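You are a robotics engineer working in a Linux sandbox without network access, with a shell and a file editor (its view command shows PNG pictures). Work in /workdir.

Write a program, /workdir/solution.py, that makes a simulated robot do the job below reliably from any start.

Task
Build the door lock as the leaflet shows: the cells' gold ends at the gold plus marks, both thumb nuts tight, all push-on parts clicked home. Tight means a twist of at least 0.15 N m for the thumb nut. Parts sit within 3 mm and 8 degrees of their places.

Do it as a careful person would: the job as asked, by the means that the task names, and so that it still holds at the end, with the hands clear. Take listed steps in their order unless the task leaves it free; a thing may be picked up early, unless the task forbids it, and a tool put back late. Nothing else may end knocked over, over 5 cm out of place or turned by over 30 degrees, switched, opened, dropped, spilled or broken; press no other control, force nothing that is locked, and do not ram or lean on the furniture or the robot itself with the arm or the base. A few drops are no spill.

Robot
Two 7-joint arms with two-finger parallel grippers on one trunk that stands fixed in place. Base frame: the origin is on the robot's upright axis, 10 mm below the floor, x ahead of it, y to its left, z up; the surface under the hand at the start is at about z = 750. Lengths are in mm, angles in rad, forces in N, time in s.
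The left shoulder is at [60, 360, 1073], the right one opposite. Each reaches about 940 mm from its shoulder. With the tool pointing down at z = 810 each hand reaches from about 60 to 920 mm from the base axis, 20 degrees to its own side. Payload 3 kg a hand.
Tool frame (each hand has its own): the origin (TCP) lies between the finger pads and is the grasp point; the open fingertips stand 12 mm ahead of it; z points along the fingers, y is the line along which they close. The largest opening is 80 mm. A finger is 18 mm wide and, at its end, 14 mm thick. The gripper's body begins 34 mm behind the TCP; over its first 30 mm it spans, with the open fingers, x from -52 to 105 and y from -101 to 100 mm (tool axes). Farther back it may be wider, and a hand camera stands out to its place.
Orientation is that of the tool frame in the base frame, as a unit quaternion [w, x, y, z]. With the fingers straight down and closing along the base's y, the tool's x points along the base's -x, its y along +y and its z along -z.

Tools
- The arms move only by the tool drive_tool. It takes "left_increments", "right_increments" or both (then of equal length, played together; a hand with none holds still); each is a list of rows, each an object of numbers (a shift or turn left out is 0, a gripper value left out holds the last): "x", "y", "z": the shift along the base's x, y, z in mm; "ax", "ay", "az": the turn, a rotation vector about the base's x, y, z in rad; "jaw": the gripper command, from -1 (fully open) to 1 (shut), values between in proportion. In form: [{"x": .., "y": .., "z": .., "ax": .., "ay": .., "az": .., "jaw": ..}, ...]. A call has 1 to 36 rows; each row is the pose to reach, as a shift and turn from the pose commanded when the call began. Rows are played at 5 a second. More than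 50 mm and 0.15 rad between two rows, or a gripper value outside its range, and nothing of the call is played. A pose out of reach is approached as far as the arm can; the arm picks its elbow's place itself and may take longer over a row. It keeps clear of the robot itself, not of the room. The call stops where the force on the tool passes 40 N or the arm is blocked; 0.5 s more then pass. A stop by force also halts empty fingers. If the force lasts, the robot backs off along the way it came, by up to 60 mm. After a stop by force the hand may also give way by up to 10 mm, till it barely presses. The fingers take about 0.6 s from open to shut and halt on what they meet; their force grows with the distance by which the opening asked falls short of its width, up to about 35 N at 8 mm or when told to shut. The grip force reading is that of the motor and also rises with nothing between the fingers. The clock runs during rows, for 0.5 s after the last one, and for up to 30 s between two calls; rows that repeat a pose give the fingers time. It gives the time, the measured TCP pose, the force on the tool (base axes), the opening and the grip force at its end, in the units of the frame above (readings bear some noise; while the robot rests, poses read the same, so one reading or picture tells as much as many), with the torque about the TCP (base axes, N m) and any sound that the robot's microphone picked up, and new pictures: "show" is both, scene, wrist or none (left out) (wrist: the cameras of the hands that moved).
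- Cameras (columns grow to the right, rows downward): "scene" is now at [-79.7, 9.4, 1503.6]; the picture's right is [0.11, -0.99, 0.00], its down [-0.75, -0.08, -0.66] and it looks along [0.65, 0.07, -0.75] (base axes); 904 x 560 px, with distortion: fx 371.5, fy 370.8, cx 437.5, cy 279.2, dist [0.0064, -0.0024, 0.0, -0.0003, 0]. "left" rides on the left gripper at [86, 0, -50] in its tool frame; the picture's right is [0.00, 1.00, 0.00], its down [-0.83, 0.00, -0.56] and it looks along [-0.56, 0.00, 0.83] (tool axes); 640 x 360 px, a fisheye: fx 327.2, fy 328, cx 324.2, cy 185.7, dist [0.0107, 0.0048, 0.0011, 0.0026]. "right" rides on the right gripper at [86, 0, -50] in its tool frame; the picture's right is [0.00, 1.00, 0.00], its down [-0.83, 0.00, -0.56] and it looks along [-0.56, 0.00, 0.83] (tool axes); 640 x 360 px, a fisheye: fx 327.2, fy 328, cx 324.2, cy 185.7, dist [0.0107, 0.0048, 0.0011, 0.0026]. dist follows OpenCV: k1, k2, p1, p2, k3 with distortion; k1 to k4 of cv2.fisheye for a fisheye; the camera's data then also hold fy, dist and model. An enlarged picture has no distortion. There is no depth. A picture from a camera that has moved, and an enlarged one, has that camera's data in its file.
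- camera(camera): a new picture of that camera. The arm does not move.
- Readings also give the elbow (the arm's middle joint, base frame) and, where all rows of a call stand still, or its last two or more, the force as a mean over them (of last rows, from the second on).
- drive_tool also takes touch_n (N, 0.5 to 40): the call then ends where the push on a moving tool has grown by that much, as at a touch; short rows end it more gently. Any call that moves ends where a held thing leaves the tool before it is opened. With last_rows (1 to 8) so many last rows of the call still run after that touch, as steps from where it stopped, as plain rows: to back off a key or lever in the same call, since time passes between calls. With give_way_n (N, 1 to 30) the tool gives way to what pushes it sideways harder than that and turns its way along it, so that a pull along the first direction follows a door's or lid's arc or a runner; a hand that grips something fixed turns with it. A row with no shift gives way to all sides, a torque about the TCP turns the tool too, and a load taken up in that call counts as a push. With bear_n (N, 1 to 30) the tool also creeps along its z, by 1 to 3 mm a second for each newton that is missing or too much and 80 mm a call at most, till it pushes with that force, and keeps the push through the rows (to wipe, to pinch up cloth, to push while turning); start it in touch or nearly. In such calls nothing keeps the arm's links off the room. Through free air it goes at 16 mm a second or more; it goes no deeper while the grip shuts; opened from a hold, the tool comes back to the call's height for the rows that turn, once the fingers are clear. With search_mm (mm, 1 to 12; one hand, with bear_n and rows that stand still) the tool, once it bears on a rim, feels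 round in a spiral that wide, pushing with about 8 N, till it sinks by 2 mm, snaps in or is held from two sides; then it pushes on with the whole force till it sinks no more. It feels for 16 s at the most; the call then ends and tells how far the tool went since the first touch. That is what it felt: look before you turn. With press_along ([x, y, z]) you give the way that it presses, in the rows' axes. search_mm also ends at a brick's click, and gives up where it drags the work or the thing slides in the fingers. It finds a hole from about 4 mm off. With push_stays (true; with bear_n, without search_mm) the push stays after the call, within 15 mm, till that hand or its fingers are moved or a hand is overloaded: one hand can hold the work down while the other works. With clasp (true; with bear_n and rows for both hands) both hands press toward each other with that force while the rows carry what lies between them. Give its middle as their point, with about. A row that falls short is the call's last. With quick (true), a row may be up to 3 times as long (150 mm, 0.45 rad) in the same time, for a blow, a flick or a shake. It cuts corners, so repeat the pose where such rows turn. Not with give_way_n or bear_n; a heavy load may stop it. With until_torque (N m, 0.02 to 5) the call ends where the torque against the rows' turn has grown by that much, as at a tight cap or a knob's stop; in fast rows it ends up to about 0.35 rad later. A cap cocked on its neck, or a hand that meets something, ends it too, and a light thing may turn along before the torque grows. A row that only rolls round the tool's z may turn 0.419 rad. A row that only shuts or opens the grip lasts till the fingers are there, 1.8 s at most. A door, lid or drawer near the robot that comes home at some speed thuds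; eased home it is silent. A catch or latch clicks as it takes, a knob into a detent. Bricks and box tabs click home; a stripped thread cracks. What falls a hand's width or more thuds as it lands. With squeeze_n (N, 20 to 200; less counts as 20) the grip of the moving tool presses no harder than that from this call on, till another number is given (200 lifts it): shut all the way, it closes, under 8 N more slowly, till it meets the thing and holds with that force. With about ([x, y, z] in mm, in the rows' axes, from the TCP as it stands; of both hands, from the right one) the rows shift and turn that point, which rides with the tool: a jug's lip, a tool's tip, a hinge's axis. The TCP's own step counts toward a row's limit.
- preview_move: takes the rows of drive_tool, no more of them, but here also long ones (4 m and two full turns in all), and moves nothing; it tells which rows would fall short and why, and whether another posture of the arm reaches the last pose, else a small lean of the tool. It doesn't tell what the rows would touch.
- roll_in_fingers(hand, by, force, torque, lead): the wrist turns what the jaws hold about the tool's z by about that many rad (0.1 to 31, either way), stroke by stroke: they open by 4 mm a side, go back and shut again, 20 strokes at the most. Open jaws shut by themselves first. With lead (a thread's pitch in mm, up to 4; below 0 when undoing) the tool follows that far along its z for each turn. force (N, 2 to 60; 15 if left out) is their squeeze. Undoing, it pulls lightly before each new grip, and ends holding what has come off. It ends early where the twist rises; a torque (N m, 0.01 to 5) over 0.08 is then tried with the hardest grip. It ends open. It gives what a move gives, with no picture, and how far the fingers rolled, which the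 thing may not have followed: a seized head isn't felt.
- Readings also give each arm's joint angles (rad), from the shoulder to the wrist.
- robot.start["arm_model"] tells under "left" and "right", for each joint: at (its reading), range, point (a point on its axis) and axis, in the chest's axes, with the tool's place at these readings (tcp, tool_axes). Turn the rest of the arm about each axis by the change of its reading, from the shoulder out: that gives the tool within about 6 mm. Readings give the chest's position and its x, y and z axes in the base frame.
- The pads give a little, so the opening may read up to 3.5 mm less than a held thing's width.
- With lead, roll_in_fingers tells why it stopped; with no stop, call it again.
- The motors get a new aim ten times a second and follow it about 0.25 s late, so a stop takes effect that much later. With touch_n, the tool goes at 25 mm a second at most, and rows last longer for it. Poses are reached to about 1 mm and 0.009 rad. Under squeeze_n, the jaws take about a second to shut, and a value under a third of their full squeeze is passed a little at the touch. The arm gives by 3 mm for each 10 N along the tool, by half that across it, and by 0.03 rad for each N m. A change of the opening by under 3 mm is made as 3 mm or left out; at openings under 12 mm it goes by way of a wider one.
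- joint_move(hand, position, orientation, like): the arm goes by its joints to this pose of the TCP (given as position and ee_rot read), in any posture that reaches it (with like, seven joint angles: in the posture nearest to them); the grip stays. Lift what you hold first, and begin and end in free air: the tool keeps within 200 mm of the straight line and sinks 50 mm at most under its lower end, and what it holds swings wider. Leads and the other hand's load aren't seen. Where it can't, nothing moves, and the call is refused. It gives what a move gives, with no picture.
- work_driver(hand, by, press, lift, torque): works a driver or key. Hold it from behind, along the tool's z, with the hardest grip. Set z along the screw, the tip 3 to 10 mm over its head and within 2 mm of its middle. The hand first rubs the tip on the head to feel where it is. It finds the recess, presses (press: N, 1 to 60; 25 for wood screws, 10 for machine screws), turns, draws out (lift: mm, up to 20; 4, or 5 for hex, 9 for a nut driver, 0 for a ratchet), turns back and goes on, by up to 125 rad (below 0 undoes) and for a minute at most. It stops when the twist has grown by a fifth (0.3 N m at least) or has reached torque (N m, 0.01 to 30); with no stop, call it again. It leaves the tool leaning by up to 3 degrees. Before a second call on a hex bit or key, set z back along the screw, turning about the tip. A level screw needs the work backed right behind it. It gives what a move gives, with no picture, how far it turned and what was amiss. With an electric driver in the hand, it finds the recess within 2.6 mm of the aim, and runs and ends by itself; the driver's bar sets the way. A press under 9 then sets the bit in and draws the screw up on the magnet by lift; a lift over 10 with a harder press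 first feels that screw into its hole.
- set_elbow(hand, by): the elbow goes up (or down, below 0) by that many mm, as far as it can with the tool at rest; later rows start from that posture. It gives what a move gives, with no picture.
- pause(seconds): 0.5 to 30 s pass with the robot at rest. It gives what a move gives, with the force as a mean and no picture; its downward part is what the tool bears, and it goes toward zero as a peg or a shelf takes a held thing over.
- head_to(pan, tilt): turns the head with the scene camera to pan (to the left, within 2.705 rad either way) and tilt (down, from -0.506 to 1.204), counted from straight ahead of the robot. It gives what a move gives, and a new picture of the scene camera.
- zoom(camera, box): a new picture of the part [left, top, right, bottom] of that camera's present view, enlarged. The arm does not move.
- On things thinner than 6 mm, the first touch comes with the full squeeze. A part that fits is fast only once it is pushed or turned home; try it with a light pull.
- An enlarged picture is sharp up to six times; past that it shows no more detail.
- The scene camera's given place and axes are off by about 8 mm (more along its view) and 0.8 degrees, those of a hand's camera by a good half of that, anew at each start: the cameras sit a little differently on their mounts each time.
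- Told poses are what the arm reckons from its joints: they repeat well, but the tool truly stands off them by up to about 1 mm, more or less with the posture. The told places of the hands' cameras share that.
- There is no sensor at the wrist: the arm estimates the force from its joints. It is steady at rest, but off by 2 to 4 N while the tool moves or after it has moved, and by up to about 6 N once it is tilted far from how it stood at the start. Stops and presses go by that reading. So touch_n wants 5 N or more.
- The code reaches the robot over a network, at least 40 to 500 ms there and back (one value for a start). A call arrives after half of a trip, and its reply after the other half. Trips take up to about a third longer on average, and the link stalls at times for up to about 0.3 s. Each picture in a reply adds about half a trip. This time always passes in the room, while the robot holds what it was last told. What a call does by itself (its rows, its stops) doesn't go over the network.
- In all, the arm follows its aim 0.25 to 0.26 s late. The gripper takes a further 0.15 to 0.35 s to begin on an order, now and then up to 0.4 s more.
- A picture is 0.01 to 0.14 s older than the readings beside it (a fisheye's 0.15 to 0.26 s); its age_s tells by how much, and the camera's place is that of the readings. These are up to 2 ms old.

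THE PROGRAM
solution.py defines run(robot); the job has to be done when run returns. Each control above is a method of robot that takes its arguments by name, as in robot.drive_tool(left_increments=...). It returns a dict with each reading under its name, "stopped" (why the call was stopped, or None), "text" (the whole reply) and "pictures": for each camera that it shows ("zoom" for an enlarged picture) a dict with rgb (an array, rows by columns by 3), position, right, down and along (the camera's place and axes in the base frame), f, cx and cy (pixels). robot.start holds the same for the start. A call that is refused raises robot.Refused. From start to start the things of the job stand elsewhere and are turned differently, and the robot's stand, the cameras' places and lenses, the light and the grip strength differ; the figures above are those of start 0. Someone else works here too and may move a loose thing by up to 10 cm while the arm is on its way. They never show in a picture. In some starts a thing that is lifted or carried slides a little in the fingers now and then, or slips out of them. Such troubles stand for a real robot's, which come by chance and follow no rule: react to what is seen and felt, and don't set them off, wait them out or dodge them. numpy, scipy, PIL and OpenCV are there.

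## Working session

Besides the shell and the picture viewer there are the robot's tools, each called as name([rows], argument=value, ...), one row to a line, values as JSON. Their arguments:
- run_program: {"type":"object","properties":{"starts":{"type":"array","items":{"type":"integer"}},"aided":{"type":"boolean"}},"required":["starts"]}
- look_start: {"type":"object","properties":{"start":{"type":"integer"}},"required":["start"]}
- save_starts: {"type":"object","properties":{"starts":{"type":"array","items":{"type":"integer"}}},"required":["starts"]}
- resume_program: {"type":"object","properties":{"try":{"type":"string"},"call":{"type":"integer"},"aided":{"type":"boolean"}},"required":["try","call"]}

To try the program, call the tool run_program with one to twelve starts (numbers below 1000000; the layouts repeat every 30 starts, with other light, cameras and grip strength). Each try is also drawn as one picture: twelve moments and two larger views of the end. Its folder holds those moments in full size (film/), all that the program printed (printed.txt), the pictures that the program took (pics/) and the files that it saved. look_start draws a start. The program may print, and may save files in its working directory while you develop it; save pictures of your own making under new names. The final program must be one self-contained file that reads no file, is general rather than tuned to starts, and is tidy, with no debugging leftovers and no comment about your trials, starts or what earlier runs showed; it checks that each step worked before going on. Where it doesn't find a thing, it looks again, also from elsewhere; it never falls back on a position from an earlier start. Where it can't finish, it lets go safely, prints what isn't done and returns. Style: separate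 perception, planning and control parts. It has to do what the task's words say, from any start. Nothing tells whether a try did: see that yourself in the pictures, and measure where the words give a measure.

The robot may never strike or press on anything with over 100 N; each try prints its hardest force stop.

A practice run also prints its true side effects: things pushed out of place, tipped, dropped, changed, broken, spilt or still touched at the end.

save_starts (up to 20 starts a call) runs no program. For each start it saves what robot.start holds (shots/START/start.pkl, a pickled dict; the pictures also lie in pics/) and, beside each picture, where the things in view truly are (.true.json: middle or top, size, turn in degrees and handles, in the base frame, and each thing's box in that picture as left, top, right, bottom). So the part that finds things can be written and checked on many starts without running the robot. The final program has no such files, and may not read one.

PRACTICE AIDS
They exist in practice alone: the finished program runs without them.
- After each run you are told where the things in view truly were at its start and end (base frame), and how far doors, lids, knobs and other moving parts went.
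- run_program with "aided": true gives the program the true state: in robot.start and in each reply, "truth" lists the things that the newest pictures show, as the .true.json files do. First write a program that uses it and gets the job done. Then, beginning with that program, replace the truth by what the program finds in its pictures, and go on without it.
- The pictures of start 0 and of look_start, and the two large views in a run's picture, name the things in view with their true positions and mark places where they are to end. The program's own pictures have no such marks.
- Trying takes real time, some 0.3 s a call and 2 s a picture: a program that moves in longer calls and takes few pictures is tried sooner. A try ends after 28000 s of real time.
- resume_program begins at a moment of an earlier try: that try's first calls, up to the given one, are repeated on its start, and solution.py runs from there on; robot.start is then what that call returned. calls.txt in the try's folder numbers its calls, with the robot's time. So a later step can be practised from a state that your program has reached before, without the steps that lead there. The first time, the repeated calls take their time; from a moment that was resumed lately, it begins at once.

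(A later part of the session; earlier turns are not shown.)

```bash
cd /workdir && ls src dev runs | head -120 && wc -l src/*.py
```

```text
dev:
c1.py
cal0.pkl
cal0.py
cal1.pkl
case_fit.pkl
case_fit2.pkl
drops.py
e1.py
e10.py
e11.py
e12.py
e13.py
e14.py
e15.py
e16.py
e17.py
e2.py
e3.py
e4.py
e5.py
e6.py
e7.py
e8.py
e9.py
ed.py
explib.py
hunts
lib.py
m_case.py
m_case2.py
m_fing.py
m_parts.py
meas.py
miss.py
mk.sh
mont.py
ortho.py
parts_fit.pkl
r1.py
resume.txt
sensors.pkl
show.py
sinks.py
src_028
src_031
src_033
src_036
src_038
stats.py
t.sh
t_cal.py
t_cal2.py
t_fit.py
t_hunt.py
t_plan.py
t_right.py
t_survey.py
trace.py
x1.py
x_pop.py

runs:
003_start0
004_start0
005_start0
006_start0
007_start0
008_start0
009_start0
010_start0
011_start0
012_start0
013_start0
014_start0
015_start0
016_start0
017_start0
018_start0
019_start0
020_start0
021_start0
022_start0
022_start1
023_start0
023_start1
023_start2
023_start3
023_start4
023_start5
023_start6
023_start7
023_start8
023_start9
024_start0
025_start0
026_start0
027_start0
027_start1
027_start2
028_start1
028_start10
028_start11
028_start12
028_start2
028_start3
028_start4
028_start5
028_start6
028_start7
028_start8
028_start9
030_start13
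030_start14
030_start15
030_start16
030_start17
030_start18
031_start19
031_start20
   122 src/a_head.py
   285 src/b_shape.py
   237 src/c_parts.py
   281 src/d_view.py
   200 src/e_survey.py
    84 src/f_calib.py
   134 src/f_search.py
   140 src/g_scene.py
   411 src/h_reach.py
   195 src/m_control.py
   423 src/p_job.py
  2512 total
```

```bash
cd /workdir && cat src/p_job.py
```

```text
# =====================================================================================
# Job
# =====================================================================================

@dataclass
class Load:
    """A part in an arm's fingers."""
    arm: Arm
    part: Part
    hold: np.ndarray        # the part's pose in the tool's frame
    width: float

    @property
    def body(self):
        return self.part.body.at(self.arm.pose @ self.hold)

    def tool_for(self, goal):
        return goal @ inverse(self.hold)


class Job:
    ATTEMPTS = 12
    FIRM_PUSH, DRAGGING_PUSH = 33.0, 9.0
    STROKE, TIGHT_TWIST = 4.2, 0.17
    HEAD_AIMS = ((0, 0.8), (0.15, 0.76), (-0.15, 0.84))

    def __init__(self, robot):
        self.rig, self.scene = Rig(robot), Scene()
        self.head = Head(self.rig)
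        self.arms = {arm.reach: arm for arm in (Arm(self.rig, "left"), Arm(self.rig, "right"))}
        self.load = None
        self.doubted = set()
        self.faults = []
        self.surveys = 0

    @property
    def planner(self):
        return Planner(self.scene, list(self.arms))

    def run(self):
        undone = ["the whole job"]
        if self.persist("finding the case", self.get_ready):
            undone = [seat.kind.name for seat in self.scene.seats]
            for seat in self.scene.seats:
                if not self.persist(f"fitting the {seat.kind.name}", partial(self.install, seat)):
                    break
                undone.pop(0)
        self.persist("clearing the hands", self.withdraw, looking=False)
        undone = self.faults + undone
        print("Not done: " + ", ".join(undone) if undone else "The door lock is built.")

    def persist(self, name, step, looking=True):
        """Tries a step until it works, with free hands and a new look at the table after each setback."""
        for attempt in range(self.ATTEMPTS):
            try:
                if attempt and looking and self.scene.seats:
                    self.survey()
                step()
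                return True
            except Setback as setback:
                print(f"Setback in {name}: {setback}")
        return False

    # Looking

    def survey(self):
        self.withdraw()
        view = self.head.look(*self.HEAD_AIMS[self.surveys % len(self.HEAD_AIMS)])
        self.surveys += 1
        self.scene.take_in(view)
        if not self.scene.lock:
            raise Setback("the case is not in sight")
        return view

    def get_ready(self):
        """Finds the case, learns from it the parts' size and how the cameras sit, and then finds the parts."""
        scene, overview = self.scene, self.survey()
        seen = scene.lock.body
        (first, views), (second, more_views) = (self.calibrate(arm, overview, seen) for arm in self.arms.values())
        if norm(first.position - second.position) > 5 or abs(first.scale - second.scale) > 0.015:
            raise Setback("the hands' cameras disagree about the case")
        case = Body(seen.shape, nudged(first.pose, offset(first.pose, second.pose) / 2), (first.scale + second.scale) / 2)
        self.head.camera.mount_error = fit_head_mount(overview, seen, case)
        scene.level, scene.scale = case.position[2], case.scale
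        scene.seats = leaflet_seats(plus_ends(views + more_views, case))
        scene.take_in(View(overview.picture, self.head.camera))
        scene.lock.body = case

    @staticmethod
    def find_fingers(arm):
        pads = [apply(arm.pose, list(product((-9, 9), (38 * side, 58 * side), (-6, 12)))) for side in (-1, 1)]
        return [lock_on(View(arm.look(pad, 25).picture, arm.camera), arm.fingers, 13) for pad in pads]

    def calibrate(self, arm, overview, seen):
        """Calibrates a hand's camera on the case and, before two backgrounds, its fingers. Returns the case and views of it."""
        views, at_rest = [], self.find_fingers(arm)
        for height in (220, 120):
            strain, tool = self.planner.viewpoint(arm.reach, seen.position, height)
            if strain < np.inf:
                self.travel(arm, tool, 80)
                views.append(arm.look(seen.corners, 5))
        on_case = [lock_on(view, seen, 45) for view in views]
        on_fingers = [max(pair, key=lambda fix: fix.support) for pair in zip(at_rest, self.find_fingers(arm))]
        if not views or min(fix.support for fix in on_case + on_fingers) < 0.57:
            raise Setback(f"the {arm.name} camera does not make out the case and the fingers")
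        arm.camera.mount_error, case = fit_mount(on_fingers, on_case)
        views = [View(view.picture, arm.camera, view.blockers) for view in views]
        arm.camera.white *= grey_of(views[-1], case) / grey_of(overview, seen)
        return case, views

    def look_at(self, arm, part, margin=10):
        others = [other.body for other in [self.scene.lock] + self.scene.loose if other is not part]
        near = [body for body in others if norm(body.middle - part.body.middle) < body.radius + part.body.radius + 40]
        return arm.look(part.body.corners, margin).behind(*near)

    def find_part(self, arm, part):
        """Makes sure that the part is about where it was seen, and notes where exactly. Returns the view."""
        view = self.look_at(arm, part, 35)
        seen = spot_again(view, part)
        if seen.close_merit < 0.75:
            self.scene.lose(part)
            raise Setback(f"the {part.kind.name} is not where it was")
        part.body = part.kind.alike(seen.body, part.body.pose)
        if part.kind is SENSOR:
            part.body = foot_first(view, part.body)
        return view

    def landmarks(self, point):
        """The edge points of the lock by which a point of it is found."""
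        lock = self.scene.lock.body
        edges = lock.to_world(lock.shape.edges[:, :3])
        return edges[np.linalg.norm((edges - point)[:, :2], axis=1) < 85]

    def find_lock(self, arm, point, margin=None):
        """Notes where exactly the lock is, by its edges round the point."""
        view = arm.look(self.landmarks(point))
        if not self.scene.follow_lock(view.behind(self.load.body) if self.load else view, point, margin):
            raise Setback("the case is not where it was")

    def seek(self):
        """Looks for the stray part with a hand's camera, from several sides and in one place after another."""
        scene, size = self.scene, Hunt.RADIUS + self.scene.stray.body.radius
        for place in scene.hideouts():
            (reach, tools), views = self.planner.views_round(place, 40 + size), []
            for tool in tools:
                self.travel(self.arms[reach], tool, 80)
                views.append(self.arms[reach].look(place + np.vstack([ring(size, -15, 12), ring(size, 25, 12)]), 0))
            if len(views) > 1:
                if len(self.landmarks(place)) > 600:
                    scene.follow_lock(views[-1], place)
                known = [part.body for part in [scene.lock] + scene.loose if part not in scene.doubles()]
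                part = Hunt(views, scene.stray, known, scene.level).near(place)
                if Hunt.convinces(part):
                    return scene.found(part)
        raise Setback(f"no {scene.stray.kind.name} is in sight")

    # Moving

    def travel(self, arm, tool, opening=None):
        """Takes the empty hand to a pose, by a way above all things, after the other one has made room."""
        for other in self.arms.values():
            if other is not arm:
                self.park(other)
        track = self.planner.route(arm.reach, arm.aim, tool, HOVER, 35)
        arm.glide(track[0], *track, tool, opening=opening, step=46)

    def park(self, arm):
        if norm(offset(arm.aim, arm.rest)) > 5:
            track = self.planner.route(arm.reach, arm.aim, arm.rest, HOVER + 20, 35)
            arm.glide(track[0], *track, step=46)
            arm.settle()

    def withdraw(self):
        """Puts down what is held and takes both hands away."""
        load, scene = self.load, self.scene
        if load:
            scene.lose(load.part)
        if load and load.arm.shut() and load.arm.grips:
            self.put_aside()
        elif load:
            load.part.body = load.body.at(shifted(load.body.pose, 20 * unit(load.part.body.middle - load.body.middle)))
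        self.load = scene.held = None
        for arm in self.arms.values():
            if arm.grips:
                arm.open(arm.width + LEAVING_GAP)
            self.park(arm)

    def take(self, move):
        """Grips the move's part. Returns False if it lies so differently that the move has to be planned anew."""
        arm, part, grip = self.arms[move.reach], move.part, move.grip
        planned = part.body.pose
        self.travel(arm, shifted(planned @ grip.pose, Z * HOVER), grip.opening + 14)
        above = self.find_part(arm, part)
        if norm(offset(planned, part.body.pose)[3:]) > 0.25 or not arm.reach.allows(part.body.pose @ grip.pose):
            return False
        tool = part.body.pose @ grip.pose
        self.scene.tried.append(tool)
        arm.glide(shifted(tool, 32 * unit(Z - tool[2, 1] * tool[:3, 1])), opening=grip.opening, step=12)
        arm.approach(tool, step=5)
        part.body, _ = fit_body([above, self.look_at(arm, part)], part.body, (2, 2, 2, 0.002, 0.002, 0.03))
        if norm(offset(arm.aim, part.body.pose @ grip.pose)[:3]) > 1.0:
            arm.approach(part.body.pose @ grip.pose, step=2)
        width = arm.shut()
        hold = inverse(arm.pose) @ part.body.pose
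        hold[1, 3] -= (hold @ grip.pose)[1, 3]
        if not 0.72 * grip.width - 1 < width < grip.width + 1.5:
            arm.open(grip.opening)
            raise Setback(f"the fingers did not close on the {part.kind.name} as they should")
        self.load, self.scene.held = Load(arm, part, hold, width), part
        self.see_load()
        return True

    def see_load(self):
        """Notes how the load sits in the fingers: as before, slid down, or else. Returns the support for that."""
        load, before = self.load, self.load.body
        if not load.arm.grips:
            raise Setback(f"the {load.part.kind.name} slipped out of the fingers")
        view, pads = load.arm.look(before.corners, 15), load.arm.pose @ pose(Z * 7)
        fits = [fit_body([view], before, spreads, pads) for spreads in
                ((0.6, 0.4, 0.2, 0.01, 0.015, 0.02), (0.6, 0.4, 3, 0.01, 0.03, 0.02), (3, 0.4, 3, 0.02, 0.12, 0.05))]
        body, share = fits[np.argmax([share - 0.04 * k for k, (_, share) in enumerate(fits)])]
        load.hold = inverse(load.arm.pose) @ body.pose
        return share

    def carry(self, tool):
        """Carries the load, low over the table, to that pose of the tool or as far above it as need be."""
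        arm, body = self.load.arm, self.load.part.body.at(self.load.hold)
        track = self.planner.route(arm.reach, arm.aim, tool, 10 + 0.2 * body.radius, 16, [body.lattice()])
        arm.glide(track[0], *track, step=21)

    def release(self):
        arm, self.load, self.scene.held = self.load.arm, None, None
        arm.open(arm.width + LEAVING_GAP + 1)
        arm.rise(HOVER)

    def set_down(self, tool):
        """Sets the load on the table, with the tool about at that pose."""
        arm, part = self.load.arm, self.load.part
        self.carry(shifted(tool, Z * 20))
        arm.lower(arm.aim[2, 3] - tool[2, 3] + 3)
        self.see_load()
        body = self.load.body
        part.body = (body.levelled() if tilt_of(body.pose) < 0.4 else body).resting_on(self.scene.level)
        self.release()

    def put_aside(self):
        load = self.load
        tool = self.planner.aside(load.arm.reach, load.part, load.body, Grip(inverse(load.hold), load.width, gap=14))
        if tool is None:
            raise Setback(f"there is no place for the {load.part.kind.name}")
        self.set_down(tool)

    def drag(self, move):
        """Draws the part over the table under the shut fingertips."""
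        arm, part = self.arms[move.reach], move.part
        way = move.goal[:3, 3] - part.body.position
        tool = part.body.pose @ move.grip.pose
        self.travel(arm, shifted(tool, Z * HOVER + way / 2), 40)
        before = part.body.middle
        self.find_part(arm, part)
        arm.shut()
        tool = shifted(tool, part.body.middle - before)
        arm.glide(shifted(tool, Z * 15), shifted(tool, Z * 4), step=12)
        if not arm.lower(14):
            raise Setback(f"the fingertips do not meet the {part.kind.name}")
        arm.follow([shifted(arm.aim, way * share - Z * self.DRAGGING_PUSH / arm.STIFFNESS) for share in np.linspace(0, 1, 16)])
        arm.rise(HOVER)
        part.body = part.body.at(shifted(part.body.pose, way))

    def carry_out(self, move):
        if move.hides_lock:
            self.travel(self.arms[move.reach], shifted(move.goal @ move.grip.pose, Z * HOVER), 80)
            self.find_lock(self.arms[move.reach], move.goal[:3, 3])
        if not move.grip.width:
            self.drag(move)
        elif self.take(move):
            self.insert(move) if move.seat else self.set_down(move.goal @ move.grip.pose)

    # Building

    def install(self, seat):
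        scene = self.scene
        if seat not in scene.filled and not scene.parts_for(seat):
            scene.stray = Part(seat.kind, Body(seat.kind.shape, seat.pose_in(scene.lock.body), scene.scale))
        if not scene.stray and (move := self.planner.lock_move()):
            self.carry_out(move)
        for count in range(8):
            if scene.stray and not (count and scene.stray.body.is_upright):
                self.seek()
                scene.adopt(seat)
            if seat in scene.filled:
                return self.secure(seat)
            move = cheapest((self.planner.next_move(part, seat) for part in scene.parts_for(seat)), among=1)
            if move is None:
                break
            self.carry_out(move)
        raise Setback(f"no way was found to bring the {seat.kind.name} to its seat")

    def sighting_pose(self, tool, point):
        """A pose near this one from which the load does not hide the lock round the point."""
        def in_sight(trial):
            return np.sum(self.load.arm.sees(self.landmarks(point), trial, [self.load.body.at(trial @ self.load.hold)]))

        trials = [tool @ pose(Y * shift) for shift in (0, 30, -30, 60, -60, 90, -90)]
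        return max([tool, *filter(self.load.arm.reach.allows, trials)], key=lambda trial: min(in_sight(trial), 900))

    def insert(self, move):
        """Sets the load into its seat, and presses it home if the fingers have room for that."""
        arm, seat, load, scene = self.load.arm, move.seat, self.load, self.scene
        turned = flat_pose(0, 0, 0, offset(seat.pose_in(scene.lock.body), move.goal)[5])
        entry = seat.entry * scene.scale
        for attempt in range(2):
            self.carry(self.sighting_pose(shifted(load.tool_for(move.goal), Z * (entry + 12)), move.goal[:3, 3]))
            if self.see_load() < 0.56 or tilt_of(load.hold @ move.grip.pose) > 0.15 or abs(arm.width - load.width) > 1.5:
                raise Setback(f"the {seat.kind.name} slid in the fingers")
            self.find_lock(arm, move.goal[:3, 3], 0.12 if move.hides_lock and not attempt else None)
            home = load.tool_for(seat.pose_in(scene.lock.body) @ turned)
            beside = shifted(home, seat.swerve * scene.lock.body.pose[:3, 0])
            above = shifted(beside, Z * (arm.aim[2, 3] - home[2, 3]))
            arm.glide(above, above, shifted(beside, Z * (entry + 3)), shifted(home, Z * (entry + 3)), step=10)
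            if arm.sink(home[2, 3], seat.inside * scene.scale):
                break
            arm.rise(entry + 5, step=8)
        else:
            raise Setback(f"the {seat.kind.name} does not go into its seat")
        if self.awaits_click(seat) and not seat.short:
            arm.press(self.FIRM_PUSH)
        scene.fill(seat, load.part, offset(scene.lock.body.pose, seat.pose_in(scene.lock.body) @ turned)[5])
        self.release()

    def awaits_click(self, seat):
        return seat.fit == SNAP and self.rig.clicks < 1

    def secure(self, seat):
        """Fastens and checks a seated part. One that fails twice is to be looked for and, if need be, fitted anew."""
        try:
            if seat.fit == THREAD:
                self.tighten(seat)
            elif seat.fit == TIGHT or self.awaits_click(seat):
                height = self.push_home(seat)
                if self.awaits_click(seat) or seat.fit == TIGHT and height > 1.8:
                    raise Setback(f"the {seat.kind.name} did not go home")
            self.inspect(seat)
        except Setback:
            if seat in self.doubted:
                self.scene.empty(seat, upside_down=self.awaits_click(seat))
            self.doubted ^= {seat}
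            raise
        for other in reversed(self.scene.filled):
            if self.rig.clicks < 0 and other.fit == SNAP and self.scene.lies_open(other):
                self.push_home(other)
        if self.rig.clicks < 0:
            self.faults.append(f"a part that popped out when the {seat.kind.name} was fitted")
        self.rig.clicks = 0

    def visit(self, seat):
        """Brings a hand above the seat, if none is there, and finds the lock. Returns the arm."""
        top = self.scene.top_of(seat)
        arm = min(self.arms.values(), key=lambda arm: norm(arm.aim[:3, 3] - top))
        if norm(arm.aim[:3, 3] - top) > 2 * HOVER:
            reach, tool = self.planner.pose_over(top)
            arm = self.arms[reach]
            self.travel(arm, shifted(tool, Z * HOVER), 40)
        self.find_lock(arm, top)
        return arm

    def push_home(self, seat):
        """Pushes a seated part down with the shut fingers. Returns how far above its place it is then felt to be."""
        arm = self.visit(seat)
        home = tool_pose(self.scene.top_of(seat) + Z * FINGERTIP, heading_of(arm.aim))
        arm.shut()
        arm.glide(shifted(home, Z * (seat.entry + 3)), step=12)
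        arm.lower(seat.entry + 6)
        arm.press(self.FIRM_PUSH)
        height = arm.pose[2, 3] - home[2, 3]
        arm.rise(15, step=10)
        arm.glide(shifted(home, Z * 45), opening=40, step=15)
        return height

    def inspect(self, seat):
        """Makes sure that the part shows in its seat. One that has clicked needs no proof by its colour."""
        arm = self.visit(seat)
        expected = self.scene.seated(seat)
        view = arm.look(expected.corners, 15).behind(*self.scene.neighbours(seat))
        for play in (0.3, 0.9):
            seen = sighting(view, seat.kind, expected, (play, play, play / 2, 0.01, 0.01, 0.02))
            recognised = seen.support > 0.55 and (seat.fit == SNAP or seen.colour > 0.4)
            if recognised and norm(seen.body.position - expected.position) < 2.5:
                return
        raise Setback(f"the {seat.kind.name} does not show in its seat")

    def tighten(self, seat):
        """Runs the nut down, stroke by stroke, till it is seen to sink no more; then has the wrist prove the twist."""
        arm, scale = self.visit(seat), self.scene.scale
        home, levels = self.scene.seated(seat), []
        nut = home.at(shifted(home.pose, Z * 3))
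        opening, grip = NUT.width * scale + 12, Z * (NUT.tips * scale + FINGERTIP)
        arm.roll(-self.STROKE / 2 - arm.reach.coordinates(arm.aim)[3])
        arm.glide(arm.reach.twisted(nut.position + grip, -self.STROKE / 2), opening=opening, step=10)
        while True:
            before = arm.look(nut.corners, 25)
            arm.roll(self.STROKE)
            nut, share = fit_body([before, arm.look(nut.corners, 25)], nut, (1.5, 1.5, 1 if levels else 3, 0.005, 0.005, 0.001))
            if share < 0.55:
                raise Setback("the thumb nut does not show on its stud")
            levels.append(nut.position[2] - home.position[2])
            arm.glide(arm.reach.twisted(nut.position + grip, self.STROKE / 2))
            stalled = len(levels) > 2 and levels[-3] - levels[-1] < 0.3 and levels[-1] < 1.8
            if (tight := stalled and arm.twist(self.TIGHT_TWIST)) or len(levels) > 20:
                break
            if stalled:
                arm.glide(arm.reach.twisted(nut.position + grip, self.STROKE / 2), opening=opening)
            arm.shut()
            arm.roll(-self.STROKE, -PITCH * self.STROKE / FULL_TURN * (levels[-1] > 0.8))
            arm.open(opening)
        arm.rise(HOVER)
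        if not tight:
            raise Setback("the thumb nut is not tight")


def run(robot):
    Job(robot).run()
```

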